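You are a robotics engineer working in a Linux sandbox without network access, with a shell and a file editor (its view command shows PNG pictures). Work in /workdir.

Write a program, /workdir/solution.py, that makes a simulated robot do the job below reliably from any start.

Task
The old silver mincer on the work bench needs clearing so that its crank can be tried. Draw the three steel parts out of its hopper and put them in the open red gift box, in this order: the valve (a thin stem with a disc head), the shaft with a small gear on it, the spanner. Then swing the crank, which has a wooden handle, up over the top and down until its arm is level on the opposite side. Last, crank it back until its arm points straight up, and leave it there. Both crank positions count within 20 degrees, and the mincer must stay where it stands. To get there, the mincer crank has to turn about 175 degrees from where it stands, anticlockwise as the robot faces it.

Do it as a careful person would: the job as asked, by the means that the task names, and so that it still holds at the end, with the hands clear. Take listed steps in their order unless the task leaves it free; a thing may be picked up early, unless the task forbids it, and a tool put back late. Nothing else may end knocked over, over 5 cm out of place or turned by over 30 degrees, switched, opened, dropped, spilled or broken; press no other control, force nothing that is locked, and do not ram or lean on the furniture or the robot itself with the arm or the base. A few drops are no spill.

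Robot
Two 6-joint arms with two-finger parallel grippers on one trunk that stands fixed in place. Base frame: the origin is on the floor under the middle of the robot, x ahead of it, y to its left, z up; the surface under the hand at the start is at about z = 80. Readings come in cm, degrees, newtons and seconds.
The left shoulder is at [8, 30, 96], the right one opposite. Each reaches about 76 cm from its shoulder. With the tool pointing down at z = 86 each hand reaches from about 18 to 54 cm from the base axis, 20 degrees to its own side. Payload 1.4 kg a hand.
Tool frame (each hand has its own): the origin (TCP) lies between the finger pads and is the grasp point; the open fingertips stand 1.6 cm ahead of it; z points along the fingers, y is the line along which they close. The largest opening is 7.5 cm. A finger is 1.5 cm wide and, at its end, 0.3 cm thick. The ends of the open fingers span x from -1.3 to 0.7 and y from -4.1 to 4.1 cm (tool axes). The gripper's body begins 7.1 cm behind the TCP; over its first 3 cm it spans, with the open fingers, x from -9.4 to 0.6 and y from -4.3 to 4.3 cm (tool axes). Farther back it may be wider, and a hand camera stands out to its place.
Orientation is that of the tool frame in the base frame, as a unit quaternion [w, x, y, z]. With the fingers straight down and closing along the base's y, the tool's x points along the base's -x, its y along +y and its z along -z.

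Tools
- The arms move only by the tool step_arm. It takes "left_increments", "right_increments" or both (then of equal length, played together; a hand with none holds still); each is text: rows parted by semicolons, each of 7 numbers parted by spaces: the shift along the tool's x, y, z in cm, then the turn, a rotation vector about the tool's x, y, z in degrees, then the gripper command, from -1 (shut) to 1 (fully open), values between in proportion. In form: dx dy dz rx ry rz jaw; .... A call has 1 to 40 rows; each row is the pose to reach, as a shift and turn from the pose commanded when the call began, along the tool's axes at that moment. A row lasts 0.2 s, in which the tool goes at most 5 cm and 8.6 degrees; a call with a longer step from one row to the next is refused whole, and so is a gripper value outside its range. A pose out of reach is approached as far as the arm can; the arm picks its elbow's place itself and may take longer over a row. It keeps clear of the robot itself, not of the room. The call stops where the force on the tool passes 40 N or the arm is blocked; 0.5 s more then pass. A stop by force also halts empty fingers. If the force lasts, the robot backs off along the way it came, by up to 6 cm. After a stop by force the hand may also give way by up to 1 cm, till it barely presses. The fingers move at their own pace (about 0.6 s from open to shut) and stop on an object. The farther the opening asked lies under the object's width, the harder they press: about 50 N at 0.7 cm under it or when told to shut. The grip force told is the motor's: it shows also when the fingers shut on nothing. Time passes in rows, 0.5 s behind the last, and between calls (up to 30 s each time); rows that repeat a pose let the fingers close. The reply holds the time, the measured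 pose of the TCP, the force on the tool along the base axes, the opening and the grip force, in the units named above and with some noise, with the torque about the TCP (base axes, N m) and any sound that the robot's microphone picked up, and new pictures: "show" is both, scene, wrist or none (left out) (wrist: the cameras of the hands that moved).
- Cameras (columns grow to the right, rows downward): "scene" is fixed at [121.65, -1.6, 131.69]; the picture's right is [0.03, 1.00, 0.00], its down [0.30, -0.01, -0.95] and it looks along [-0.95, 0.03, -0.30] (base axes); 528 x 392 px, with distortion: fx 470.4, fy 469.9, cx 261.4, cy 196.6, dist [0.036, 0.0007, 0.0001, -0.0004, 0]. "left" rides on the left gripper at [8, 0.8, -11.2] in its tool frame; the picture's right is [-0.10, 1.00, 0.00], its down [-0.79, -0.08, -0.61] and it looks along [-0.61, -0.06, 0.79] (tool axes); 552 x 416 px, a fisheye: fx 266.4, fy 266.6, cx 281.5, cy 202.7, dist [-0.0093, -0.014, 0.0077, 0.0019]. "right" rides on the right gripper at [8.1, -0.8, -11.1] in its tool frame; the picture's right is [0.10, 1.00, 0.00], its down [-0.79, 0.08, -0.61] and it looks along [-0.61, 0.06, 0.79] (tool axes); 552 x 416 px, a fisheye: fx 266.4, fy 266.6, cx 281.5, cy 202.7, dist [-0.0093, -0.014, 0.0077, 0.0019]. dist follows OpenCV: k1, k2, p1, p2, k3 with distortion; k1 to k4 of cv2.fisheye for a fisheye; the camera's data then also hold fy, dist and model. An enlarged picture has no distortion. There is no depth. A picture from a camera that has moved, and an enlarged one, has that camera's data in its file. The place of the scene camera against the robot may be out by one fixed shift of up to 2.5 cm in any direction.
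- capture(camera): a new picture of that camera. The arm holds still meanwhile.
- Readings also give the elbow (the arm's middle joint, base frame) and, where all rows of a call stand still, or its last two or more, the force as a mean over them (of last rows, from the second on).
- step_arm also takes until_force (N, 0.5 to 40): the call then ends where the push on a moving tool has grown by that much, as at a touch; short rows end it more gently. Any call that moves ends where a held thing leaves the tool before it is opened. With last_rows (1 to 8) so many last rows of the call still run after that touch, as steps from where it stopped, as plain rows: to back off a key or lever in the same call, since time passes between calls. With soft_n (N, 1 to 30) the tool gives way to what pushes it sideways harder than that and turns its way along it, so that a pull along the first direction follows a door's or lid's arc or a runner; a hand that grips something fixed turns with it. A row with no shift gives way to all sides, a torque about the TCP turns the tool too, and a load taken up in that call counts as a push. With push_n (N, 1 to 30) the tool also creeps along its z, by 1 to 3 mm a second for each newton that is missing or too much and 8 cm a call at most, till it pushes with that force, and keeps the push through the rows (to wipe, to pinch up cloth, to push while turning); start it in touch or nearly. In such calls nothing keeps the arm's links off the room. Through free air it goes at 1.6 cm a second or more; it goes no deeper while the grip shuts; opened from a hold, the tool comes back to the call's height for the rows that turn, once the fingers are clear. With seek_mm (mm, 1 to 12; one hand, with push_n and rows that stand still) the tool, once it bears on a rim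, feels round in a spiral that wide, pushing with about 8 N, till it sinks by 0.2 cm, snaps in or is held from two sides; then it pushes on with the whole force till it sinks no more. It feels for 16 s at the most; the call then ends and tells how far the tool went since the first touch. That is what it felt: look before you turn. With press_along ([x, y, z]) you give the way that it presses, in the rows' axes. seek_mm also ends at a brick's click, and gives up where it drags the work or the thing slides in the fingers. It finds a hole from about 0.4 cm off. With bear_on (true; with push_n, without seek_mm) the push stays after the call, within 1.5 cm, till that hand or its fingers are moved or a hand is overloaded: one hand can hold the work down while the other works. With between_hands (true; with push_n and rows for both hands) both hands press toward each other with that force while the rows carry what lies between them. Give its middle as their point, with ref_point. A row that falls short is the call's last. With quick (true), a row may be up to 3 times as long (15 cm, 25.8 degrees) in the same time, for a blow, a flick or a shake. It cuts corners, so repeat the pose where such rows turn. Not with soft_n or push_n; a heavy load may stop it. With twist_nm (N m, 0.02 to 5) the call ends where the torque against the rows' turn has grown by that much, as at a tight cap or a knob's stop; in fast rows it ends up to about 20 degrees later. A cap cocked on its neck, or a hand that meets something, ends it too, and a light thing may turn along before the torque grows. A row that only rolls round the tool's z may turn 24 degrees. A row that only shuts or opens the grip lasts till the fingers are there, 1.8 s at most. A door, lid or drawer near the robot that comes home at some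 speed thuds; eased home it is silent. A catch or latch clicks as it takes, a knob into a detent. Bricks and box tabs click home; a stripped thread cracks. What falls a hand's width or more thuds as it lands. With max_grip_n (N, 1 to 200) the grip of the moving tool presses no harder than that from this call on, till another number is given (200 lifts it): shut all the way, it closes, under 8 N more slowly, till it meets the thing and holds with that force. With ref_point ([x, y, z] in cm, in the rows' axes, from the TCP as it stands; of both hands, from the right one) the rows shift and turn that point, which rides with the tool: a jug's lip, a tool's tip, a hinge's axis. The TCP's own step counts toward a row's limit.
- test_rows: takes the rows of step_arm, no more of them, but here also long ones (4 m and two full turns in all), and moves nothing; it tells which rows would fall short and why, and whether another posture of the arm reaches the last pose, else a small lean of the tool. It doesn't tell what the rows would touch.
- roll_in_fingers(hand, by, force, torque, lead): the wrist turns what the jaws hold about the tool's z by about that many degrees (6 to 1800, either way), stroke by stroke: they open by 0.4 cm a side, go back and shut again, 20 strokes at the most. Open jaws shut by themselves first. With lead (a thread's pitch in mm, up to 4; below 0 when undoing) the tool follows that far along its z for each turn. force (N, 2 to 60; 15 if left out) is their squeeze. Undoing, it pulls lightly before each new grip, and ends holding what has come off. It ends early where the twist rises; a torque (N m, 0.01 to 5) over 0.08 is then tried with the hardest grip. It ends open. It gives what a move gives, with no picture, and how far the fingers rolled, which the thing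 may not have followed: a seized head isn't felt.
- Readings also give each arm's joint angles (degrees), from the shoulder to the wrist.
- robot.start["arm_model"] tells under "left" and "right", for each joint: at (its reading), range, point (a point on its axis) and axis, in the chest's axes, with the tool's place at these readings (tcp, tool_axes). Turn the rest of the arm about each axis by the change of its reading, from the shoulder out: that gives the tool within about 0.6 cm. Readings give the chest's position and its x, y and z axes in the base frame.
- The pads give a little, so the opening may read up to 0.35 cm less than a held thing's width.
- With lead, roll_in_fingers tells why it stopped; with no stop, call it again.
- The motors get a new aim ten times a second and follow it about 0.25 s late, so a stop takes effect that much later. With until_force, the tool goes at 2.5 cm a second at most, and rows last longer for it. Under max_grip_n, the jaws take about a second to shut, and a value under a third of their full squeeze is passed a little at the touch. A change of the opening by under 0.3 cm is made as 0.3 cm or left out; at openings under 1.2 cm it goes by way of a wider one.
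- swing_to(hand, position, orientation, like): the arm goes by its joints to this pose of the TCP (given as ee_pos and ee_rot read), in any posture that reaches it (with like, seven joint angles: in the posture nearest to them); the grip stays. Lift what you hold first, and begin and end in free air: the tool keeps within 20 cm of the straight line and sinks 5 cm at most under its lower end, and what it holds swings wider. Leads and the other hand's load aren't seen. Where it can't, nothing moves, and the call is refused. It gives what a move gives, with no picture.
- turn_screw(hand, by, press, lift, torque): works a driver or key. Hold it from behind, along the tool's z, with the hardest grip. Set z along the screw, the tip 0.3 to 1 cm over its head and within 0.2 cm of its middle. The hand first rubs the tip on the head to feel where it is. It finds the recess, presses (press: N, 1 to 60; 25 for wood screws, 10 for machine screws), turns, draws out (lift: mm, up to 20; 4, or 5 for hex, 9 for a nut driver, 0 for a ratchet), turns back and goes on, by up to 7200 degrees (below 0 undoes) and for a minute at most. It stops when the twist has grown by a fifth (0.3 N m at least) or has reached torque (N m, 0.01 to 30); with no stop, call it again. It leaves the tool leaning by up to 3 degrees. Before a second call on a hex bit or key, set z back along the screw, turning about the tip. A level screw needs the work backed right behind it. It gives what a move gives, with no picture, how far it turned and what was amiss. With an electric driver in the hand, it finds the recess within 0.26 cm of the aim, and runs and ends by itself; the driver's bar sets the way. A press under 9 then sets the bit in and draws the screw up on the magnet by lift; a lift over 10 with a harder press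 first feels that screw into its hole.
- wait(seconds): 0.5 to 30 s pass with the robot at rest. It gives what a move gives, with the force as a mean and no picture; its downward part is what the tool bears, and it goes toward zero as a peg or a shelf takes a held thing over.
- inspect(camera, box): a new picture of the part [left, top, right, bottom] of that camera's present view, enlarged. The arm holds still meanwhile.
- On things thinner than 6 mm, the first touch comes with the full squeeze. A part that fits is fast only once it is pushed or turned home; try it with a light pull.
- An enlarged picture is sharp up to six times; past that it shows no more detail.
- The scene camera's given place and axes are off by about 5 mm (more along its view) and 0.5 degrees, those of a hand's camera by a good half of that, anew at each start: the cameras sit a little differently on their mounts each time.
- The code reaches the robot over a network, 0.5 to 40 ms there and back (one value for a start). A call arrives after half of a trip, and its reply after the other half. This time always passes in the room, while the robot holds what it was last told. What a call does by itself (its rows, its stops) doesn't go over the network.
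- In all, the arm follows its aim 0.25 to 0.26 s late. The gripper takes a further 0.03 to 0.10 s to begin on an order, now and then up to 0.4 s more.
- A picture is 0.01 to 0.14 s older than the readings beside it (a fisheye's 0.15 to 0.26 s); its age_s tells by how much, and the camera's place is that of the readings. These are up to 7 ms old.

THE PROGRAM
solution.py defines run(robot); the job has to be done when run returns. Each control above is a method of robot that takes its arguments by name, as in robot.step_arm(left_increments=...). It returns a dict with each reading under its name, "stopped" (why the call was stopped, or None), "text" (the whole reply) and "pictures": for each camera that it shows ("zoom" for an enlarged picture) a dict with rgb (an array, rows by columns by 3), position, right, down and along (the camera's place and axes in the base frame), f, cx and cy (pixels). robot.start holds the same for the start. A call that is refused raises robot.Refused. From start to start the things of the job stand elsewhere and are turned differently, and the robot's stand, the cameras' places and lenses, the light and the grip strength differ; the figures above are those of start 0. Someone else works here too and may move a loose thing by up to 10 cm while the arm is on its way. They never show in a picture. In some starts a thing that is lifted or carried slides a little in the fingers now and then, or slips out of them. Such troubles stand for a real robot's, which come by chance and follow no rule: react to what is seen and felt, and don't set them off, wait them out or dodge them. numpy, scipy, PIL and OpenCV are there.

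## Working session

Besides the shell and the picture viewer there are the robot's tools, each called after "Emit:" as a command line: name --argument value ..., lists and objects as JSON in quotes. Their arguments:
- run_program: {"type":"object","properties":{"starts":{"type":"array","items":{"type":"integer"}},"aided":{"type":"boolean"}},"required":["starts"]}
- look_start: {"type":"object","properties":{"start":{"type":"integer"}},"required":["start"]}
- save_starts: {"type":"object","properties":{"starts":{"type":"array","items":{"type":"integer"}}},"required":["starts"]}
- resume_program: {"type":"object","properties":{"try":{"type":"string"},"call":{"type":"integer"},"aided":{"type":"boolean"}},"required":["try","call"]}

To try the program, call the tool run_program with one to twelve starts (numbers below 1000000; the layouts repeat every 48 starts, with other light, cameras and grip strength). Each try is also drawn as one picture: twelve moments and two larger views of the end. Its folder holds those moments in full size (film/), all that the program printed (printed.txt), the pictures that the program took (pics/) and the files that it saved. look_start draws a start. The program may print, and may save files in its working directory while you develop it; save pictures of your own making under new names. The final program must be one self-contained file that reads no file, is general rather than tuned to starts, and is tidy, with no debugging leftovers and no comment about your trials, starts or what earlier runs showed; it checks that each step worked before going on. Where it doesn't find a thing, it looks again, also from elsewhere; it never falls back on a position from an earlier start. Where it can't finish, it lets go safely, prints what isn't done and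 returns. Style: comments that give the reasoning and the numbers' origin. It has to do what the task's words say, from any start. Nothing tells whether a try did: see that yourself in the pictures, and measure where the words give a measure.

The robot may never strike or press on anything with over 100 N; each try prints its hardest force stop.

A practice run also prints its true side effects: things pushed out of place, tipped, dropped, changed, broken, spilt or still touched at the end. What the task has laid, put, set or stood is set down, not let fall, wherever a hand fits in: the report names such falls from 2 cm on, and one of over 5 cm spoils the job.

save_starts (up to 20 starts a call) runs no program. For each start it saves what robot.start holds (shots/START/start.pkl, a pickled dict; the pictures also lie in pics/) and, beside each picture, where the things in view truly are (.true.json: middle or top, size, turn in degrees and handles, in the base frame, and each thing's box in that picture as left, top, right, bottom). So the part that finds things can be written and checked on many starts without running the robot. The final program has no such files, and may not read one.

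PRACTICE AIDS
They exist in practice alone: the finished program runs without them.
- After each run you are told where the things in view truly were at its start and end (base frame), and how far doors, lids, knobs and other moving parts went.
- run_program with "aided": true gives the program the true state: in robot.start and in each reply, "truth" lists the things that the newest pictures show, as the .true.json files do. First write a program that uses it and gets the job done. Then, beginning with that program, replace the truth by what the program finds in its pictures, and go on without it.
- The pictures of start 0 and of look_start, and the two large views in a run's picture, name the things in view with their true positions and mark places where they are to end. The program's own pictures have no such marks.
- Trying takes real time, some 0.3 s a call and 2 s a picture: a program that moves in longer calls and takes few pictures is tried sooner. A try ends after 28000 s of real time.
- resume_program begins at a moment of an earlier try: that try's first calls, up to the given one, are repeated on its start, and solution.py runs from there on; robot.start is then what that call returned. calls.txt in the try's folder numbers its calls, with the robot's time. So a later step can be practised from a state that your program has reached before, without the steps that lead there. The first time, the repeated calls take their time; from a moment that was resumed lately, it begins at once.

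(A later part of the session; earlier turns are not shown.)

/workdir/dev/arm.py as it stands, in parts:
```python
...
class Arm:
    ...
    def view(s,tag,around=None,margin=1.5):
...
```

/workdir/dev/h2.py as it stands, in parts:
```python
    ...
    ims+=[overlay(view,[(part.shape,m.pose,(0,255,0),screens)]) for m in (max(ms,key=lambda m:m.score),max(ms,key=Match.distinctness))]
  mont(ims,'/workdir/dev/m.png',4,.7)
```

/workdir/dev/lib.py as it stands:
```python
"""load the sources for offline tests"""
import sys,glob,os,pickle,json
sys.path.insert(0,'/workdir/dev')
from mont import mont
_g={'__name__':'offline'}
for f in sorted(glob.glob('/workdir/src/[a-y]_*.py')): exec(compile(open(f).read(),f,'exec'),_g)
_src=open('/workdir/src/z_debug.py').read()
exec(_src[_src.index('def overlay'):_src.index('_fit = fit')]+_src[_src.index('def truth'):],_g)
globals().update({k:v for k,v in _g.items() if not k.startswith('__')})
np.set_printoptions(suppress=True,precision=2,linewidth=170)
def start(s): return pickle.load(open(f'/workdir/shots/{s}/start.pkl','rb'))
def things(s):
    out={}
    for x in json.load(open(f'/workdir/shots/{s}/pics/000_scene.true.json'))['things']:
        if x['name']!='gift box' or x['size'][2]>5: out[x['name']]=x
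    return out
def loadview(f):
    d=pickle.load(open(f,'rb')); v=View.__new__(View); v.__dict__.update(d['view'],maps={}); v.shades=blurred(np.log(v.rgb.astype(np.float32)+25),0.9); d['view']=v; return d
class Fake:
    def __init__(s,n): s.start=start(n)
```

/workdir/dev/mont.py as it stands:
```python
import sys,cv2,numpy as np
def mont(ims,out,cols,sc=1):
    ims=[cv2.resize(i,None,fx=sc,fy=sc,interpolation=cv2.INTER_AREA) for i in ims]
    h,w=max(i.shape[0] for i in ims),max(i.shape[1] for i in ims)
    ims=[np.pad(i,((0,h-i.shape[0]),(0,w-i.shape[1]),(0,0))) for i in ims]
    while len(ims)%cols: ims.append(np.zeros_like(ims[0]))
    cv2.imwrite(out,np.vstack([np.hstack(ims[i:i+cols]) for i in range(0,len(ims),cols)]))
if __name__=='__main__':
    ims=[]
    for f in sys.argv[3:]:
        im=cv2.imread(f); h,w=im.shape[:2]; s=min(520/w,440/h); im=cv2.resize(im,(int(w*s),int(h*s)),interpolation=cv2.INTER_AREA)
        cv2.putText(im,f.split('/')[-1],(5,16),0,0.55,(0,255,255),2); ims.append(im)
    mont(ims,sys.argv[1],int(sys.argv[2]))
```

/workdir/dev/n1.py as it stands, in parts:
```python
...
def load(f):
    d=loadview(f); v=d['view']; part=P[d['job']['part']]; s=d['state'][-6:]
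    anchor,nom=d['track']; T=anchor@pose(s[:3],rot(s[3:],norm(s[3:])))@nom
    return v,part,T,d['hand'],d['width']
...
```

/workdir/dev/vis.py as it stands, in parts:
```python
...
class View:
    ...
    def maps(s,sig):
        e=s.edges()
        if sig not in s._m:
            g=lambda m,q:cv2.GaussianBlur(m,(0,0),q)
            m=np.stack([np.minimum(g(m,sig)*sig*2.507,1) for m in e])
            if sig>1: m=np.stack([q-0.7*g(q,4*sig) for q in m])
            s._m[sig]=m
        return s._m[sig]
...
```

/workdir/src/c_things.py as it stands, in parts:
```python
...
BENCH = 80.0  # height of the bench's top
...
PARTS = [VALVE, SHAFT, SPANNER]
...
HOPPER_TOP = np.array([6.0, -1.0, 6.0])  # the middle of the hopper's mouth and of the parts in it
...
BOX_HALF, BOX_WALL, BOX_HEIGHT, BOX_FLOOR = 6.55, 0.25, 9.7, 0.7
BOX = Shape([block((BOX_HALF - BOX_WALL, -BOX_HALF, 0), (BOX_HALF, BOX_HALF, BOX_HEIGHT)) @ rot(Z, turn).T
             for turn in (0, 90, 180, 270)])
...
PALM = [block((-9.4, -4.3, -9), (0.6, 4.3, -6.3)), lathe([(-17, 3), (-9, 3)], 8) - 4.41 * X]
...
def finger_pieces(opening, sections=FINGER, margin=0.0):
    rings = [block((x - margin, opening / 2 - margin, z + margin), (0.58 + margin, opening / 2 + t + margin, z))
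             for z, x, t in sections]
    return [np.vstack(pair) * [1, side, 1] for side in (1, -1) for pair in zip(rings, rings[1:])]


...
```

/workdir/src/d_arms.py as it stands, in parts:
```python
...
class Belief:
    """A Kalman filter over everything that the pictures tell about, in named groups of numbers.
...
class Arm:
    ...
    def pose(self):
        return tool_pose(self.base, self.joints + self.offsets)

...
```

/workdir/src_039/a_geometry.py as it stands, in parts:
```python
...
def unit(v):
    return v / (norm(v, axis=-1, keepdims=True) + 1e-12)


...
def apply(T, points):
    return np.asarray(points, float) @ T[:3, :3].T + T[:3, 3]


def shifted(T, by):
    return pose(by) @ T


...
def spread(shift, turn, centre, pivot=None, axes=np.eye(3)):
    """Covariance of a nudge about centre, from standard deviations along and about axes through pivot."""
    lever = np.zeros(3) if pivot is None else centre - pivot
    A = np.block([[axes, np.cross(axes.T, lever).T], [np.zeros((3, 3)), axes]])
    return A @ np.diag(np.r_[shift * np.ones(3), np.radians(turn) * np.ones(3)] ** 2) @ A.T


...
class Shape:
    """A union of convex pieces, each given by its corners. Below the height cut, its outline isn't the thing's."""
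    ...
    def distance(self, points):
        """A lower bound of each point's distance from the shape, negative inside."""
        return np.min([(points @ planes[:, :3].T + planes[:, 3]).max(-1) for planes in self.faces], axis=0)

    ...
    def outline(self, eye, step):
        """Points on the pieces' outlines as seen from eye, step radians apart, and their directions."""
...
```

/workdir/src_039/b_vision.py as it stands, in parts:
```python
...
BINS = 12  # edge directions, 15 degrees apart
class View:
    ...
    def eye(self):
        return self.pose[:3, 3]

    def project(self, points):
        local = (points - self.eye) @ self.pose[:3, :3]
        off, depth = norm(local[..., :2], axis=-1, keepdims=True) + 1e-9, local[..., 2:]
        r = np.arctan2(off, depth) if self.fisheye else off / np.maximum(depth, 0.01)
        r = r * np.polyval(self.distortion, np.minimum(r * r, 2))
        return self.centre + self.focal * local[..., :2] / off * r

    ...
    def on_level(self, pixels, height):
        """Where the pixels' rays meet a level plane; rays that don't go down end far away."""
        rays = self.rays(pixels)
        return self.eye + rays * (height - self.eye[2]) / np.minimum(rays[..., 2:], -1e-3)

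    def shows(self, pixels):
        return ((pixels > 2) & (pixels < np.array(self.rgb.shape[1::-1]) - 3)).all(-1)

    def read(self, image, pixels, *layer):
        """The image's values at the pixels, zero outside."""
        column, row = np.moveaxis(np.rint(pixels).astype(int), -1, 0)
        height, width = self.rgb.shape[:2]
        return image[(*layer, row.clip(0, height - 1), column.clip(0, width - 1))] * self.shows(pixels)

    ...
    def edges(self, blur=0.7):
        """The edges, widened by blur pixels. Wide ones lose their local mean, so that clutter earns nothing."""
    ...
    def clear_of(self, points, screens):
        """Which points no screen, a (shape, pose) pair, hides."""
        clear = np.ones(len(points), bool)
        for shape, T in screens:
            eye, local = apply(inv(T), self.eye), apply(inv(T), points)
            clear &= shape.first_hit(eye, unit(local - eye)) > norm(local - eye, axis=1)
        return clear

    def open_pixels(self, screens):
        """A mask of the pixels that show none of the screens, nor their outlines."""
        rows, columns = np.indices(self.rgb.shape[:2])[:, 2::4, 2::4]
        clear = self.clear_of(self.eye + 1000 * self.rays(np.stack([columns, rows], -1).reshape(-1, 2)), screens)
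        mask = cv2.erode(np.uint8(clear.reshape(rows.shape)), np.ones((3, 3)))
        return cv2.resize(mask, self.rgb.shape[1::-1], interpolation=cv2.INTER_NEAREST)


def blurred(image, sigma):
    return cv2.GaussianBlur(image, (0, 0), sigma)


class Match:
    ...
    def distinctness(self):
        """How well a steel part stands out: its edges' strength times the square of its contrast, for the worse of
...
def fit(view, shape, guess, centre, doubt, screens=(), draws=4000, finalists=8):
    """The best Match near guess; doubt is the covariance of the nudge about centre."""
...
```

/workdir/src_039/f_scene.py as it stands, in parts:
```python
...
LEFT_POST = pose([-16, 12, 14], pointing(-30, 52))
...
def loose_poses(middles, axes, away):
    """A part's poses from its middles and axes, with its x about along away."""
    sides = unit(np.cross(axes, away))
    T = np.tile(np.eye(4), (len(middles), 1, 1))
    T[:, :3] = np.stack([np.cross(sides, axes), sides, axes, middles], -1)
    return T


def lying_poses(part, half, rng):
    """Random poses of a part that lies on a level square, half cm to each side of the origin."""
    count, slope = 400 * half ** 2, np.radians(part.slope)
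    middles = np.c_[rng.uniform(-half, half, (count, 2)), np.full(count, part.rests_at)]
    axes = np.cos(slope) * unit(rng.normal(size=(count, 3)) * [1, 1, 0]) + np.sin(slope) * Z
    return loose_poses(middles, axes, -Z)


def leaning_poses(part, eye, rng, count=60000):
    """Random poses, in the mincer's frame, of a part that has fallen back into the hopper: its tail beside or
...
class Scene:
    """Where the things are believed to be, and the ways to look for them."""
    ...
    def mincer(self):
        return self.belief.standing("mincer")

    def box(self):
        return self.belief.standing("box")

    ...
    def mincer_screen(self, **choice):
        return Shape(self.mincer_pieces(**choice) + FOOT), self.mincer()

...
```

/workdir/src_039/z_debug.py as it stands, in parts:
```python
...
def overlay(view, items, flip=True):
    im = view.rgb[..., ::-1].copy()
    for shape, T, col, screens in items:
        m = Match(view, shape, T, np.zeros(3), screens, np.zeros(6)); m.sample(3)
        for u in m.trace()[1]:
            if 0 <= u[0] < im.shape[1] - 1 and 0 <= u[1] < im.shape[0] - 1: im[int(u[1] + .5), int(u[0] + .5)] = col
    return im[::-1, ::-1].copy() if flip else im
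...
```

```bash
cd /workdir; cat > dev/b3.py <<'EOF'
import sys; sys.path.insert(0,'dev')
from lib import *
import collections
rows=pickle.load(open('dev/sp_rows.pkl','rb'))
P={p.name:p for p in PARTS}
def scene_of(x):
    s=Scene.__new__(Scene); s.belief=Belief(); s.belief.state[:]=x['state']; s.seats={P[n]:T for n,T in x['job']['seats'].items()}
    return s
def screens_of(x):
    s=scene_of(x)
    return [(Shape(finger_pieces(x['width'],margin=0.12)+PALM),x['hand']),s.mincer_screen(),(BOX,s.box())]
def axis_of(t):
    a,b=np.radians(t['yaw']),np.radians(t.get('tilt',0))
    return a,b
if __name__=='__main__':
    cases=collections.defaultdict(list)
    for f,f2,p,t in rows:
        if not 70<t['centre'][2]<82.5: continue
        x=loadview(f); v=x['view']; c=np.array(t['centre'])
        s=scene_of(x)
        if np.abs((inv(s.box())@np.r_[c,1])[:2]).max()<6.5: continue
        if v.eye[2]<100: continue
        px=v.project(c[None]); 
        if not v.shows(px)[0]: continue
        ring=c+np.array([[0,0,0],[3,0,0],[-3,0,0],[0,3,0],[0,-3,0]])
        clear=(v.clear_of(ring,screens_of(x))&v.shows(v.project(ring))).mean()
        key=(f.split('/')[1],p,tuple(np.round(c,0)))
        hand=tuple(np.round(x['hand'][:3,3]/3))
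        if any(h==hand for *_,h in cases[key]): continue
        cases[key].append((f,f2,t,clear,v.focal[0]/norm(c-v.eye),hand))
    pickle.dump(dict(cases),open('dev/sp_cases.pkl','wb'))
    for k,l in cases.items(): print(k[0],k[1],np.array(k[2]),[(a[0][-7:-4],float(a[3]),round(float(a[4]))) for a in l])
EOF
time python dev/b3.py
```

```text
026_start0 shaft [53. -5. 81.] [('079', 0.8, 10), ('083', 0.6, 11), ('087', 0.6, 12), ('091', 0.8, 7), ('095', 0.8, 11), ('103', 0.8, 8), ('107', 0.8, 8), ('111', 0.6, 9), ('115', 0.8, 11)]
026_start110 valve [76. -4. 81.] [('028', 0.0, 8), ('032', 0.0, 10), ('036', 0.0, 7), ('040', 1.0, 8), ('044', 1.0, 8), ('048', 0.0, 6), ('064', 0.8, 6), ('068', 0.6, 8), ('072', 1.0, 6), ('088', 1.0, 8), ('092', 0.8, 7), ('096', 0.0, 6), ('144', 1.0, 8)]
026_start122 valve [60.  4. 81.] [('028', 0.8, 11), ('036', 0.8, 11), ('040', 0.8, 10), ('044', 0.8, 11), ('048', 0.8, 8), ('052', 0.8, 13), ('056', 0.8, 7), ('060', 0.4, 8), ('064', 0.8, 13), ('072', 0.8, 8), ('084', 0.8, 9), ('088', 0.6, 10), ('436', 0.8, 11)]
026_start23 shaft [74. -2. 81.] [('079', 0.4, 12), ('083', 0.6, 9), ('087', 0.6, 9), ('091', 0.6, 7), ('095', 0.6, 7), ('099', 0.8, 11), ('103', 0.8, 11), ('107', 0.6, 8), ('111', 0.4, 9), ('115', 0.8, 8), ('119', 0.0, 7), ('123', 0.4, 11), ('131', 0.4, 7), ('171', 0.4, 12), ('291', 0.6, 8), ('307', 0.4, 11), ('355', 0.4, 13), ('379', 0.8, 11), ('447', 0.4, 11)]
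026_start7 valve [61.  7. 81.] [('028', 1.0, 11)]
029_start1 valve [80. 14. 81.] [('032', 0.8, 10), ('036', 0.8, 9), ('040', 0.0, 10), ('044', 0.0, 9), ('048', 0.8, 7), ('052', 0.8, 7), ('060', 0.0, 8), ('068', 0.0, 8), ('072', 0.0, 7), ('080', 0.0, 6), ('120', 0.4, 16), ('140', 0.8, 7), ('444', 0.0, 7)]
029_start5 valve [43. -8. 81.] [('028', 1.0, 9), ('032', 1.0, 10)]
029_start5 shaft [47.  5. 81.] [('084', 1.0, 9)]
029_start5 spanner [73.  9. 80.] [('122', 0.0, 7), ('134', 0.4, 9), ('138', 0.0, 7), ('142', 0.0, 6), ('146', 0.0, 8), ('150', 0.0, 9), ('154', 0.4, 7), ('158', 0.4, 10), ('166', 0.2, 10), ('178', 0.0, 11), ('182', 0.0, 7), ('230', 0.0, 8), ('282', 0.2, 8)]
029_start6 shaft [ 49. -21.  81.] [('168', 1.0, 10), ('172', 1.0, 9), ('176', 1.0, 14), ('180', 1.0, 11)]
029_start8 shaft [ 49. -17.  81.] [('116', 1.0, 10)]
032_start125 spanner [ 47. -10.  80.] [('113', 1.0, 10)]
041_start9609 spanner [49. -6. 80.] [('111', 1.0, 8), ('115', 1.0, 9), ('119', 1.0, 11), ('123', 1.0, 9)]
042_start32 valve [67. 12. 81.] [('045', 0.2, 6), ('049', 0.0, 8), ('057', 0.8, 7), ('061', 1.0, 10), ('073', 0.4, 7), ('077', 0.0, 9), ('093', 1.0, 7), ('097', 1.0, 10), ('109', 0.6, 8), ('113', 0.4, 11)]
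042_start32 valve [44. 12. 81.] [('169', 1.0, 10), ('173', 1.0, 10), ('177', 1.0, 9)]
042_start32 shaft [45. -6. 81.] [('230', 1.0, 9)]
042_start32 spanner [50.  3. 80.] [('283', 1.0, 11), ('287', 1.0, 8), ('299', 1.0, 11), ('315', 1.0, 8)]
042_start32 spanner [44.  1. 80.] [('335', 1.0, 9), ('339', 1.0, 8), ('343', 1.0, 10)]
042_start35 valve [67. 16. 81.] [('045', 0.8, 8), ('049', 0.8, 11), ('057', 0.0, 7), ('061', 0.6, 9), ('065', 0.8, 7), ('069', 0.8, 10), ('073', 0.8, 8), ('081', 0.8, 11), ('101', 0.8, 9), ('105', 0.8, 11)]
042_start35 valve [55. 18. 81.] [('149', 1.0, 10), ('153', 1.0, 10), ('157', 1.0, 10)]
042_start35 valve [53.  2. 81.] [('165', 1.0, 9)]
042_start35 shaft [ 56. -14.  81.] [('218', 0.8, 9), ('222', 0.8, 13), ('226', 1.0, 9)]
042_start35 shaft [54.  1. 81.] [('234', 1.0, 9), ('238', 1.0, 10), ('242', 1.0, 9), ('246', 1.0, 12), ('254', 1.0, 9), ('258', 1.0, 12), ('262', 1.0, 10), ('270', 1.0, 13), ('278', 1.0, 11), ('286', 1.0, 14)]
042_start35 spanner [66. -1. 80.] [('563', 1.0, 8), ('567', 1.0, 10)]
042_start38 valve [ 71. -14.  81.] [('045', 0.8, 10), ('049', 0.6, 8), ('053', 0.4, 10), ('057', 0.2, 7), ('061', 0.8, 11), ('069', 1.0, 15), ('073', 0.8, 10), ('077', 1.0, 7), ('089', 0.4, 8), ('093', 0.8, 6), ('101', 0.6, 10), ('113', 0.6, 6), ('349', 1.0, 15), ('353', 0.4, 8)]
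real	0m11.082s
user	0m11.052s
sys	0m0.199s
```

```bash
cd /workdir; cat > dev/b4.py <<'EOF'
import sys; sys.path.insert(0,'dev')
from lib import *
cases=pickle.load(open('dev/sp_cases.pkl','rb'))
ims=[]
for k,l in cases.items():
    a=max(l,key=lambda a:(a[3],a[4]))
    x=loadview(a[0]); v=x['view']; c=np.array(a[2]['centre']); px=v.project(c[None])[0]
    im=v.rgb[...,::-1].copy()
    r=int(9*a[4]); pad=cv2.copyMakeBorder(im,r,r,r,r,0)
    crop=cv2.resize(pad[int(px[1]):int(px[1])+2*r,int(px[0]):int(px[0])+2*r],(300,300),interpolation=cv2.INTER_CUBIC)[::-1,::-1].copy()
    cv2.putText(crop,k[0][:3]+k[0][9:]+' '+k[1]+' '+a[0][-7:-4],(3,14),0,.5,(255,255,0),1); ims.append(crop)
    print(k[0],k[1],v.rgb.shape,v.focal,end=' | ')
while len(ims)%6: ims.append(0*ims[0])
cv2.imwrite('dev/m.png',np.vstack([np.hstack(ims[i:i+6]) for i in range(0,len(ims),6)]))
EOF
python dev/b4.py
```

```text
026_start0 shaft (552, 552, 3) [462.6 462.6] | 026_start110 valve (552, 552, 3) [476.6 476.6] | 026_start122 valve (552, 552, 3) [577.9 577.9] | 026_start23 shaft (552, 552, 3) [581.9 581.9] | 026_start7 valve (552, 552, 3) [489.5 489.5] | 029_start1 valve (552, 552, 3) [547. 547.] | 029_start5 valve (552, 552, 3) [421.7 421.7] | 029_start5 shaft (552, 552, 3) [411.5 411.5] | 029_start5 spanner (552, 552, 3) [550.2 550.2] | 029_start6 shaft (552, 552, 3) [503.1 503.1] | 029_start8 shaft (552, 552, 3) [477.1 477.1] | 032_start125 spanner (552, 552, 3) [421.9 421.9] | 041_start9609 spanner (552, 552, 3) [502.9 502.9] | 042_start32 valve (552, 552, 3) [553.8 553.8] | 042_start32 valve (552, 552, 3) [469.8 469.8] | 042_start32 shaft (552, 552, 3) [409.4 409.4] | 042_start32 spanner (552, 552, 3) [485.8 485.8] | 042_start32 spanner (552, 552, 3) [407. 407.] | 042_start35 valve (552, 552, 3) [549.4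 549.4] | 042_start35 valve (552, 552, 3) [471.8 471.8] | 042_start35 valve (552, 552, 3) [413.6 413.6] | 042_start35 shaft (552, 552, 3) [462.4 462.4] | 042_start35 shaft (552, 552, 3) [570.3 570.3] | 042_start35 spanner (552, 552, 3) [486.6 486.6] | 042_start38 valve (552, 552, 3) [829.2 829.2] | 
```

View /workdir/dev/m.png

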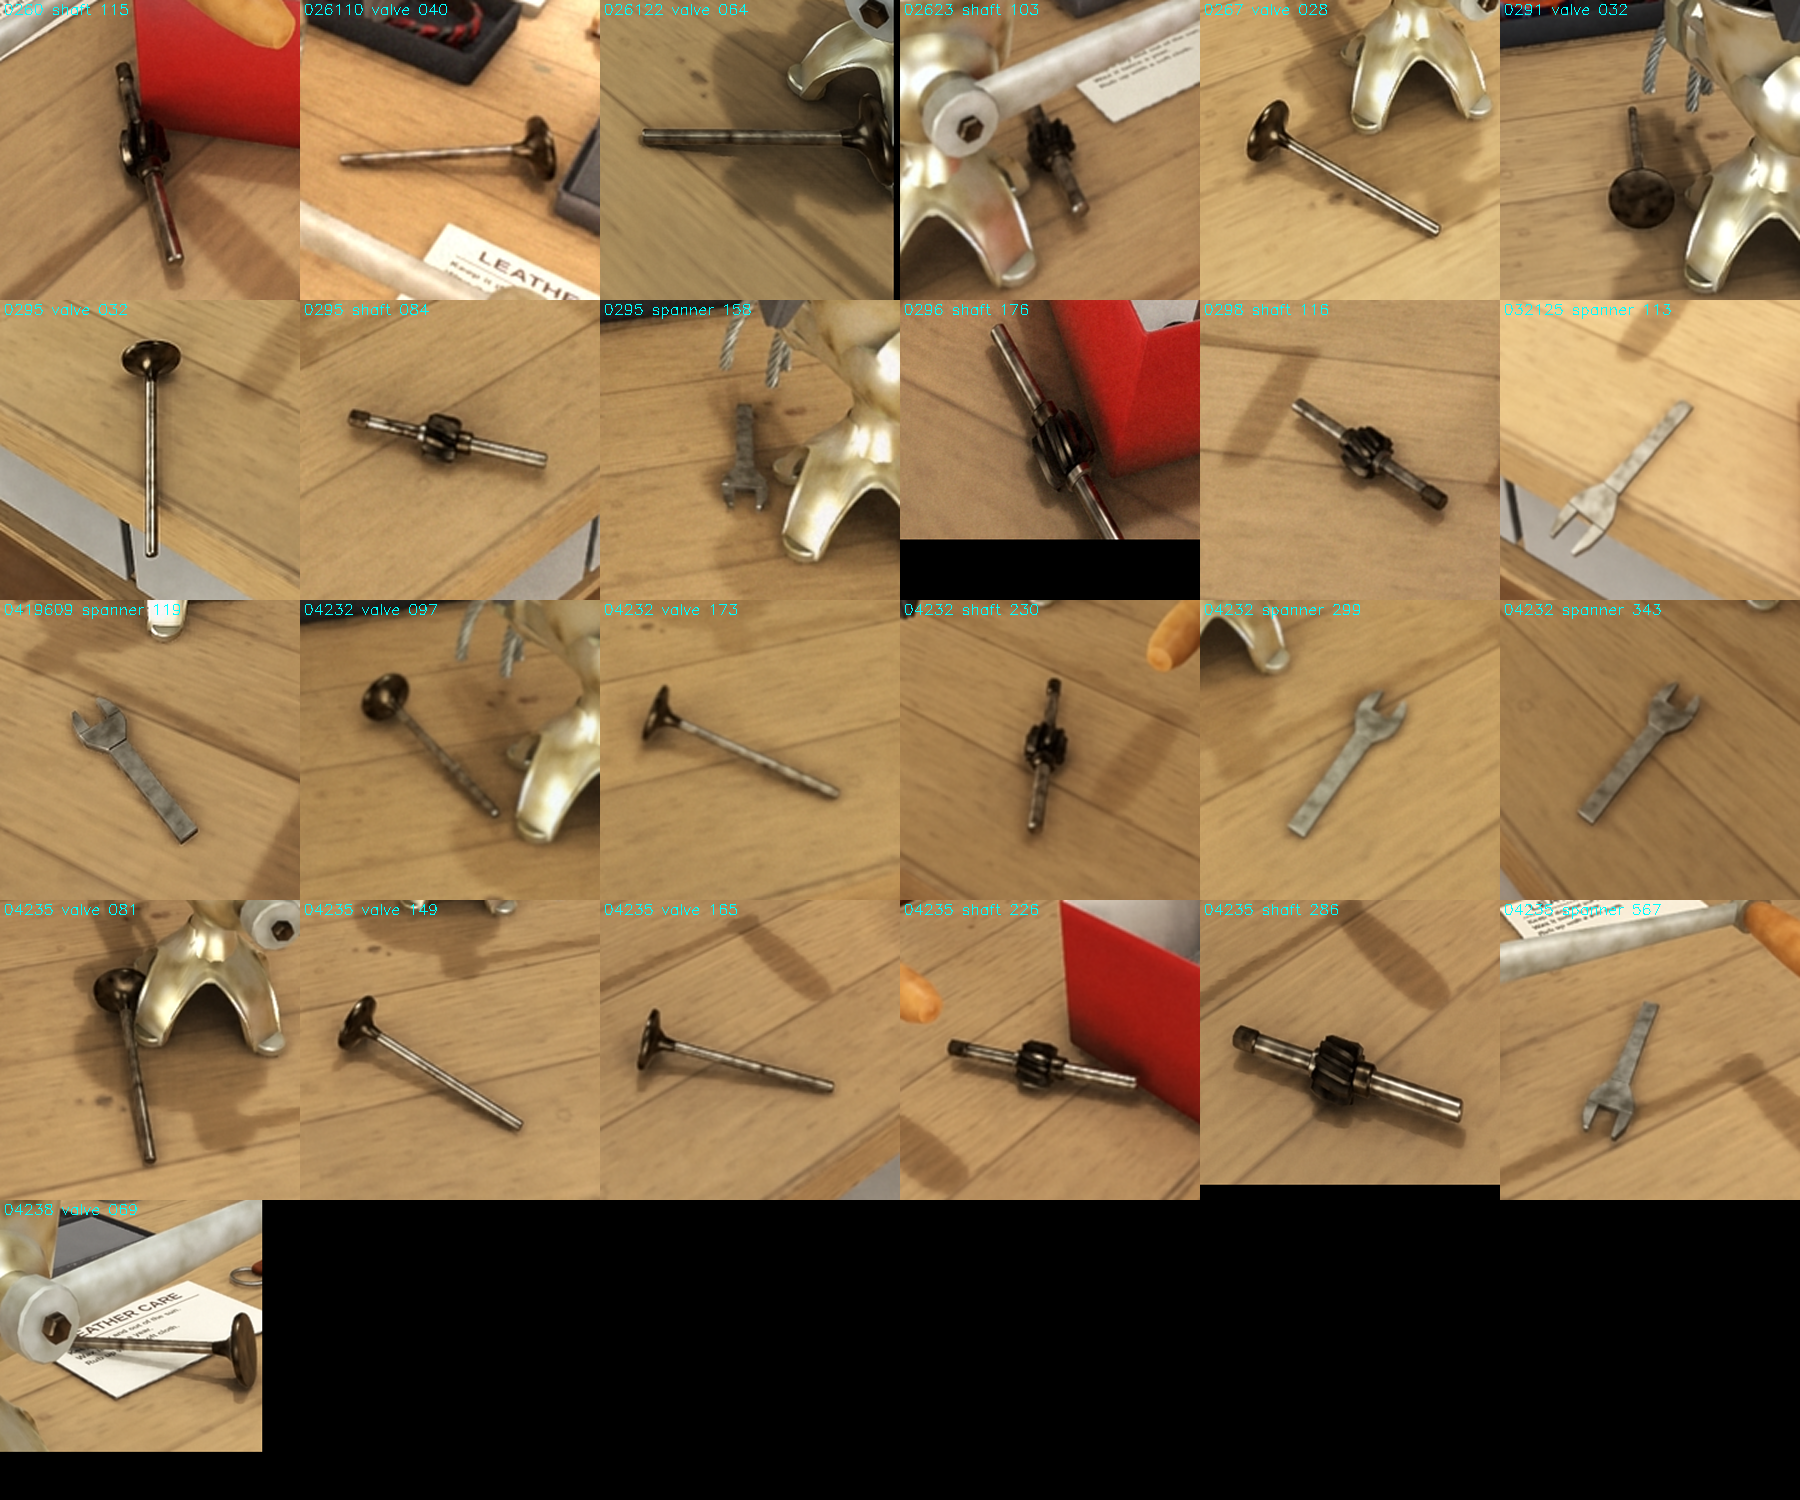

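```bash
cd /workdir; cat > dev/b5.py <<'EOF'
import sys; sys.path.insert(0,'dev')
from lib import *
from b3 import scene_of, screens_of, P
import time
from multiprocessing import Pool
cases=pickle.load(open('dev/sp_cases.pkl','rb'))
items=[]
for k,l in cases.items():
    n=0
    for a in l:
        if a[3]<0.6: continue
        x=loadview(a[0]); v=x['view']; c=np.array(a[2]['centre'])
        mid=v.on_level(np.array([[276,276]]),BENCH)[0]
        if np.abs(c-mid)[:2].max()<11.5 and n<4: items.append((k,a,mid)); n+=1
def pick(poses,scores,count=10):
    ends, chosen = np.array([[0, 0, 5, 1], [0, 0, -5, 1]]).T, []
    for T in poses[np.argsort(scores)[::-1][:1000]]:
        if len(chosen) < count and all(norm((T - other) @ ends, axis=0).max() > 1.5 for other in chosen): chosen.append(T)
    return chosen
def edge_scores(view,shape,poses,edges):
    points, along = shape.outline(-100 * X, 0.005); scores=[]
    for T in np.array_split(poses, 1 + len(poses) // 1000):
        turned = T[:, :3, :3].transpose(0, 2, 1)
        at = points @ turned + T[:, None, :3, 3]
        pixels = view.project(at)
        way = view.project(at + 0.01 * along @ turned) - pixels
        bins = np.rint(np.arctan2(way[..., 1], way[..., 0]) / np.pi * BINS + BINS / 2).astype(int) % BINS
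        scores.extend(view.read(edges, pixels, bins).sum(1))
    return np.array(scores)
def widen(m,blur=3):
    layers = [np.minimum(blurred(layer, blur) * blur * np.sqrt(2 * np.pi), 1) for layer in m]
    return np.float32([layer - 0.7 * blurred(layer, 4 * blur) for layer in layers])
def contrast(view,full=0.4,r=2):
    k=np.ones((2*r+1,2*r+1),np.uint8)
    return np.minimum((cv2.dilate(view.shades,k)-cv2.erode(view.shades,k)).max(2)/full,1)
def odd(view,size=41,full=0.35):
    u=np.uint8(((view.shades-3.2)*100).clip(0,255)); d=view.shades-(cv2.medianBlur(u,size)/100+3.2)
    g=d.mean(2,keepdims=True); d=g+3*(d-g)
    return np.minimum(norm(d,axis=2)/np.sqrt(3)/full,1)
def region_scores(view,shape,poses,img,mask):
    points, along = shape.outline(-100 * X, 0.005)
    n=unit(np.cross(along,X)); n*=np.where(shape.distance(points*[0,1,1]+0.1*n)>shape.distance(points*[0,1,1]-0.1*n),1,-1)[:,None]
    inner,outer=points*[0,1,1]-0.25*n,points*[0,1,1]+0.7*n; scores=[]
    for T in np.array_split(poses, 1 + len(poses) // 1000):
        turned = T[:, :3, :3].transpose(0, 2, 1)
        a,b=(view.read(img,view.project(p@turned+T[:,None,:3,3])) for p in (inner,outer))
        m=view.read(mask,view.project(inner@turned+T[:,None,:3,3]))
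        scores.extend(((a-b)*m).sum(1))
    return np.array(scores)
def variants(view,shape,poses,screens):
    mask=view.open_pixels(screens); view.edges()
    out={}
    out['A']=edge_scores(view,shape,poses,view.edges(3)*mask)
    out['B']=edge_scores(view,shape,poses,widen(view.maps[0]*contrast(view)**2)*mask)
    out['B6']=edge_scores(view,shape,poses,widen(view.maps[0]*contrast(view,0.6)**2)*mask)
    out['C']=region_scores(view,shape,poses,blurred(np.float32(odd(view)),1.5),mask)
    out['BC']=out['B']+0.5*out['C']
    return out
def one(it):
    k,a,mid=it; x=loadview(a[0]); v=x['view']; c=np.array(a[2]['centre']); part=P[k[1]]; sc=screens_of(x)
    poses=pose(mid)@lying_poses(part,12,np.random.default_rng(1))
    r={}
    for n,s in variants(v,part.shape,poses,sc).items():
        ch=pick(poses,s,30); ok=[i for i,T in enumerate(ch) if norm((T[:3,3]-c)[:2])<1.8]
        r[n]=ok[0] if ok else 99
    return k[0],k[1],a[0][-7:-4],float(a[3]),r
if __name__=='__main__':
    print(len(items)); res=Pool(2).map(one,items)
    for r in res:
        if max(r[4].values())>0: print(*r)
    for n in res[0][4]: print(n,[sum(r[4][n]<=t for r in res) for t in (0,2,9,29)])
EOF
time OMP_NUM_THREADS=1 python dev/b5.py
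```

```text
42
026_start0 shaft 087 0.6 {'A': 99, 'B': 0, 'B6': 0, 'C': 0, 'BC': 0}
026_start0 shaft 095 0.8 {'A': 0, 'B': 0, 'B6': 1, 'C': 2, 'BC': 0}
026_start122 valve 028 0.8 {'A': 27, 'B': 4, 'B6': 4, 'C': 7, 'BC': 5}
026_start122 valve 036 0.8 {'A': 99, 'B': 0, 'B6': 0, 'C': 3, 'BC': 0}
026_start122 valve 436 0.8 {'A': 99, 'B': 5, 'B6': 5, 'C': 10, 'BC': 5}
026_start23 shaft 083 0.6 {'A': 99, 'B': 3, 'B6': 2, 'C': 0, 'BC': 0}
026_start23 shaft 087 0.6 {'A': 99, 'B': 99, 'B6': 99, 'C': 99, 'BC': 99}
026_start23 shaft 099 0.8 {'A': 99, 'B': 2, 'B6': 2, 'C': 4, 'BC': 3}
026_start23 shaft 103 0.8 {'A': 99, 'B': 23, 'B6': 21, 'C': 0, 'BC': 0}
026_start7 valve 028 1.0 {'A': 2, 'B': 3, 'B6': 7, 'C': 1, 'BC': 2}
029_start5 valve 032 1.0 {'A': 2, 'B': 0, 'B6': 0, 'C': 0, 'BC': 0}
029_start5 shaft 084 1.0 {'A': 2, 'B': 2, 'B6': 6, 'C': 0, 'BC': 0}
029_start6 shaft 168 1.0 {'A': 6, 'B': 4, 'B6': 0, 'C': 0, 'BC': 0}
029_start6 shaft 176 1.0 {'A': 6, 'B': 0, 'B6': 0, 'C': 0, 'BC': 0}
032_start125 spanner 113 1.0 {'A': 0, 'B': 0, 'B6': 3, 'C': 0, 'BC': 0}
041_start9609 spanner 119 1.0 {'A': 0, 'B': 0, 'B6': 7, 'C': 0, 'BC': 0}
041_start9609 spanner 123 1.0 {'A': 3, 'B': 0, 'B6': 0, 'C': 0, 'BC': 0}
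042_start32 valve 097 1.0 {'A': 7, 'B': 0, 'B6': 2, 'C': 0, 'BC': 0}
042_start32 valve 169 1.0 {'A': 99, 'B': 12, 'B6': 18, 'C': 0, 'BC': 0}
042_start32 shaft 230 1.0 {'A': 17, 'B': 2, 'B6': 2, 'C': 0, 'BC': 0}
042_start32 spanner 299 1.0 {'A': 2, 'B': 1, 'B6': 0, 'C': 0, 'BC': 0}
042_start32 spanner 335 1.0 {'A': 0, 'B': 0, 'B6': 9, 'C': 0, 'BC': 0}
042_start32 spanner 343 1.0 {'A': 0, 'B': 0, 'B6': 23, 'C': 3, 'BC': 0}
042_start35 valve 049 0.8 {'A': 10, 'B': 0, 'B6': 0, 'C': 5, 'BC': 2}
042_start35 valve 081 0.8 {'A': 99, 'B': 0, 'B6': 9, 'C': 1, 'BC': 3}
042_start35 valve 105 0.8 {'A': 27, 'B': 2, 'B6': 1, 'C': 1, 'BC': 1}
042_start35 valve 149 1.0 {'A': 99, 'B': 99, 'B6': 15, 'C': 99, 'BC': 99}
042_start35 valve 153 1.0 {'A': 1, 'B': 0, 'B6': 0, 'C': 0, 'BC': 0}
042_start35 valve 157 1.0 {'A': 0, 'B': 0, 'B6': 0, 'C': 3, 'BC': 0}
042_start35 shaft 218 0.8 {'A': 99, 'B': 7, 'B6': 7, 'C': 0, 'BC': 2}
042_start35 shaft 222 0.8 {'A': 99, 'B': 11, 'B6': 15, 'C': 0, 'BC': 0}
042_start35 shaft 226 1.0 {'A': 0, 'B': 0, 'B6': 0, 'C': 99, 'BC': 1}
042_start35 shaft 234 1.0 {'A': 0, 'B': 1, 'B6': 2, 'C': 10, 'BC': 1}
042_start35 shaft 238 1.0 {'A': 6, 'B': 1, 'B6': 6, 'C': 0, 'BC': 0}
042_start35 shaft 262 1.0 {'A': 8, 'B': 0, 'B6': 0, 'C': 1, 'BC': 0}
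042_start38 valve 061 0.8 {'A': 99, 'B': 1, 'B6': 1, 'C': 15, 'BC': 3}
042_start38 valve 073 0.8 {'A': 99, 'B': 0, 'B6': 0, 'C': 29, 'BC': 4}
A [13, 18, 24, 28]
B [23, 31, 37, 40]
B6 [18, 26, 36, 41]
C [24, 29, 35, 39]
BC [28, 34, 40, 40]
real	1m30.626s
user	2m34.627s
sys	0m2.324s
```

```bash
cd /workdir; cat > dev/b6.py <<'EOF'
import sys; sys.path.insert(0,'dev')
from b5 import *
def ref(it):
    k,a,mid=it; x=loadview(a[0]); v=x['view']; c=np.array(a[2]['centre']); part=P[k[1]]; sc=screens_of(x)
    c[2]=BENCH+part.rests_at; ms=[]
    for turn in (0,90,180,270):
        h=np.radians(a[2]['yaw']+turn); s=np.radians(part.slope)
        T=loose_poses(c[None],np.array([[np.cos(h)*np.cos(s),np.sin(h)*np.cos(s),np.sin(s)]]),-Z)[0]
        m=fit(v,part.shape,T,c,spread((1,1,0.2),(1.5,1.5,3),c),sc,draws=4000,finalists=8); ms.append((m.distinctness(),turn,m))
    d,turn,m=max(ms,key=lambda a:a[0])
    im=overlay(v,[(part.shape,m.pose,(0,255,0),sc)],flip=False); px=v.project(m.pose[None,:3,3])[0]
    r=int(8*a[4]); pad=cv2.copyMakeBorder(im,r,r,r,r,0)
    crop=cv2.resize(pad[int(px[1]):int(px[1])+2*r,int(px[0]):int(px[0])+2*r],(220,220),interpolation=cv2.INTER_CUBIC)[::-1,::-1].copy()
    cv2.putText(crop,k[0][:3]+k[0][9:]+' '+a[0][-7:-4]+' %.2f %d'%(d,turn),(3,14),0,.5,(255,255,0),1)
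    return crop,m.pose,d,turn,(m.pose[:3,3]-c)
if __name__=='__main__':
    res=Pool(2).map(ref,items); ims=[r[0] for r in res]
    pickle.dump([r[1:] for r in res],open('dev/sp_ref.pkl','wb'))
    while len(ims)%7: ims.append(0*ims[0])
    cv2.imwrite('dev/m.png',np.vstack([np.hstack(ims[i:i+7]) for i in range(0,len(ims),7)]))
    print([round(float(norm(r[4][:2])),1) for r in res])
EOF
time OMP_NUM_THREADS=1 python dev/b6.py
```

```text
[0.4, 0.5, 0.3, 0.5, 1.4, 2.8, 0.8, 0.2, 0.5, 0.2, 2.0, 1.8, 0.7, 0.3, 0.7, 0.2, 1.3, 1.1, 1.2, 0.5, 1.0, 0.1, 0.5, 0.6, 0.4, 1.2, 1.6, 1.6, 1.8, 1.5, 1.3, 1.2, 0.6, 0.4, 1.1, 1.4, 0.7, 1.9, 1.2, 1.4, 1.7, 0.4]
real	0m21.508s
user	0m36.341s
sys	0m0.621s
```

View /workdir/dev/m.png

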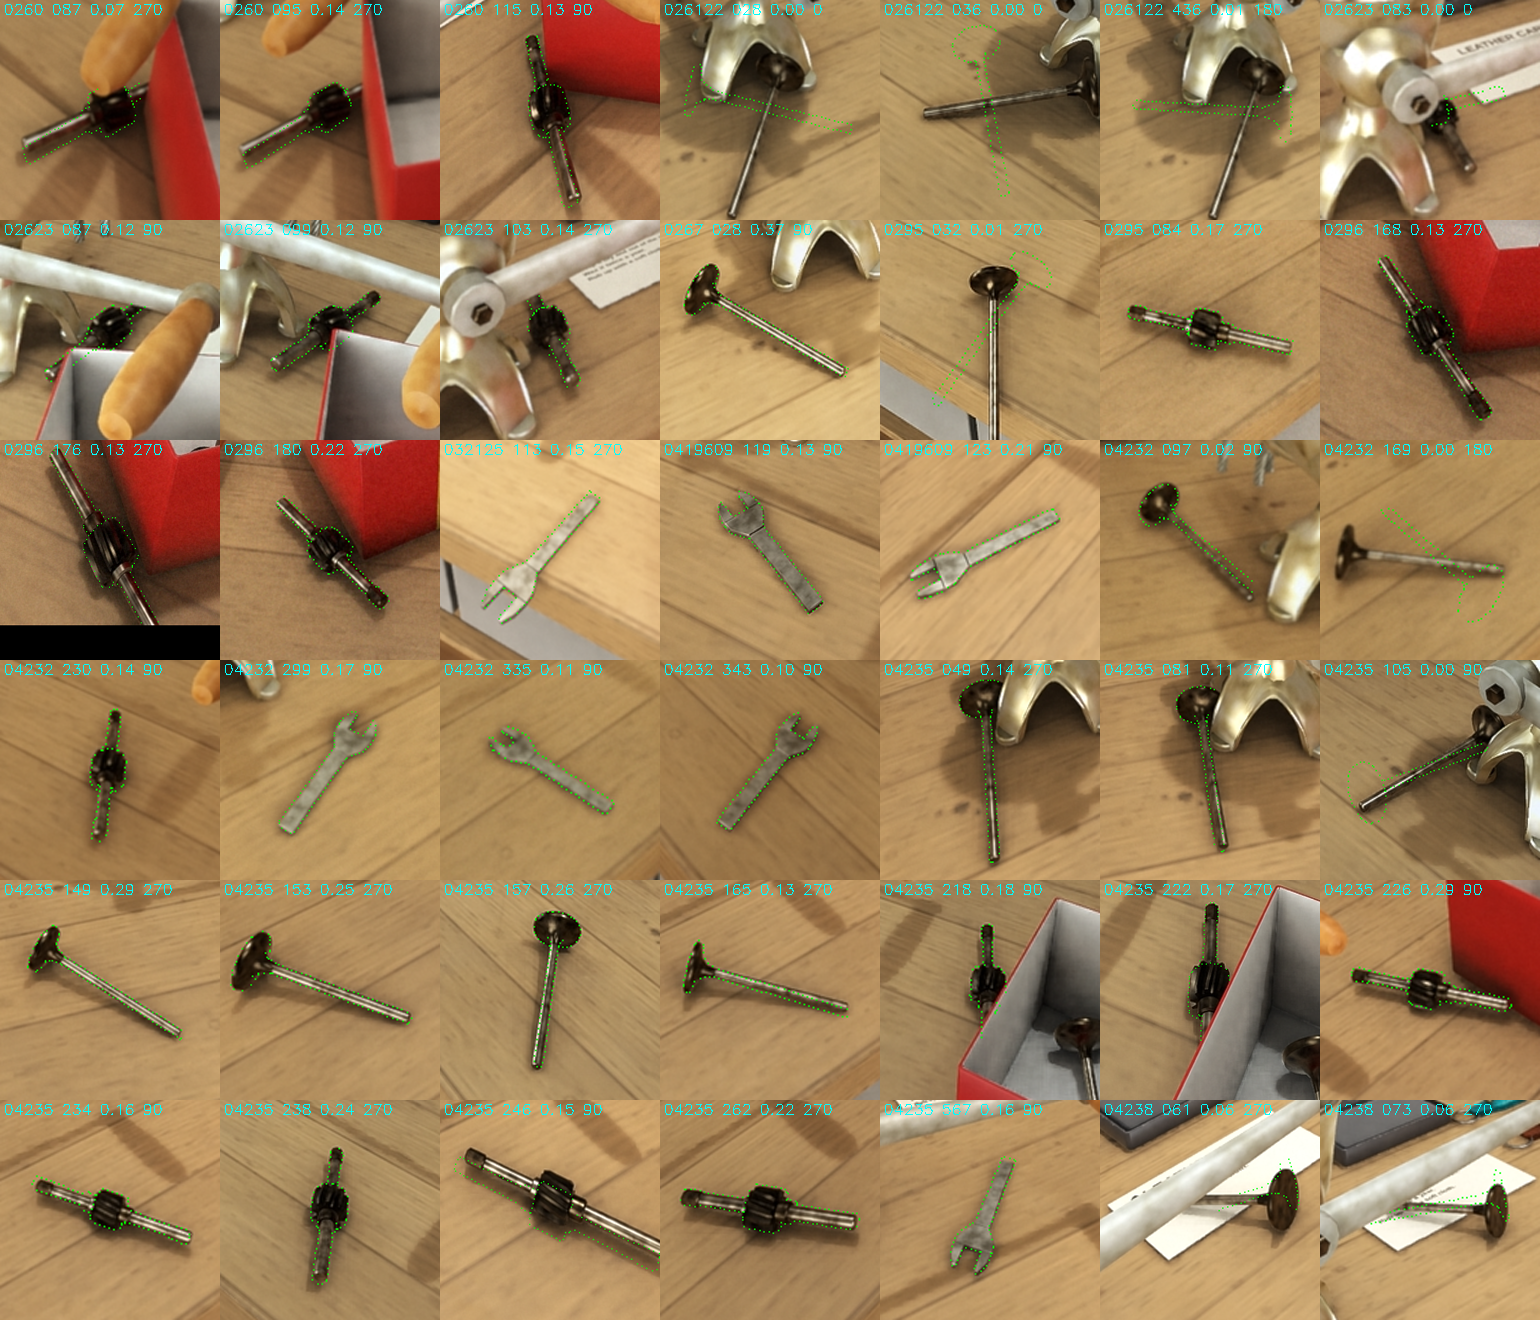

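```bash
cd /workdir; cat > dev/b7.py <<'EOF'
"""benchmark set: wide views of search_part with context, poses and truth"""
import sys; sys.path.insert(0,'dev')
from lib import *
from b3 import scene_of, screens_of, P
import collections
NAME={'valve':'engine valve','shaft':'pinion shaft','spanner':'old spanner'}
def context(x):
    s=scene_of(x); v=x['view']
    if norm((inv(s.mincer())@x['hand'])[:3,3]-LEFT_POST[:3,3])<3 and x['side']=='left': return 'hopper',None
    if norm(x['hand'][:2,3]-s.box()[:2,3])<9 and x['hand'][2,3]<103: return 'box',None
    return 'bench',v.on_level(np.array([[276,276]]),BENCH)[0]
def poses_of(x,ctx,mid,part,seed=1):
    s=scene_of(x); rng=np.random.default_rng(seed)
    if ctx=='hopper': return s.mincer()@leaning_poses(part,apply(inv(s.mincer()),x['view'].eye),rng),(1,1,1),(8,8,8)
    if ctx=='box': return shifted(s.box(),(BOX_FLOOR+0.3)*Z)@lying_poses(part,5,rng),(0.8,0.8,0.1),(1.5,1.5,5)
    return pose(mid)@lying_poses(part,12,rng),(0.8,0.8,0.1),(1.5,1.5,5)
if __name__=='__main__':
    fs=pickle.load(open('dev/sp_files.pkl','rb')); by=collections.defaultdict(list)
    for f in fs: by[f.split('/')[1]].append(f)
    out=[]; seen=set()
    for run,l in by.items():
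        if run<'025': continue
        for k in range(0,len(l)-1,2):
            x=loadview(l[k])
            if not x.get('arms') or not x.get('truth') or not x.get('job'): continue
            ctx,mid=context(x); p=x['job']['part']; t=x['truth'].get(NAME[p]); s=scene_of(x); v=x['view']
            c=None if t is None else np.array(t['centre']); label='neg'
            if c is not None:
                inbox=np.abs((inv(s.box())@np.r_[c,1])[:2]).max()<6.5 and c[2]<90
                ring=c+np.array([[0,0,0],[3,0,0],[-3,0,0],[0,3,0],[0,-3,0]])
                clear=(v.clear_of(ring,screens_of(x))&v.shows(v.project(ring))).mean()
                if ctx=='box' and inbox: label='pos'
                if ctx=='hopper' and c[2]>90 and norm(c-apply(s.mincer(),HOPPER_TOP))<8: label='pos'
                if ctx=='bench' and not inbox and 79<c[2]<82.5 and np.abs(c-mid)[:2].max()<13.5: label='pos' if clear>=0.6 and np.abs(c-mid)[:2].max()<11.5 else 'edge'
            key=(run,p,ctx,label,x['side'],tuple(np.round(x['hand'][:3,3]/4)),None if label=='neg' else tuple(np.round(c)))
            if key in seen: continue
            seen.add(key); out.append(dict(f=l[k],f2=l[k+1],ctx=ctx,mid=mid,part=p,c=c,label=label,t=t))
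    pickle.dump(out,open('dev/sp_set.pkl','wb'))
    print(collections.Counter((o['ctx'],o['label']) for o in out))
    print([(o['f'][5:],o['part']) for o in out if o['ctx']=='hopper' and o['label']=='pos'])
EOF
time python dev/b7.py
```

```text
Counter({('bench', 'neg'): 461, ('box', 'pos'): 117, ('bench', 'pos'): 47, ('box', 'neg'): 29, ('hopper', 'neg'): 20, ('bench', 'edge'): 16, ('hopper', 'pos'): 3})
[('026_start7/v101.pkl', 'spanner'), ('029_start5/v070.pkl', 'shaft'), ('042_start39/v039.pkl', 'valve')]
real	0m41.574s
user	0m40.231s
sys	0m0.967s
```

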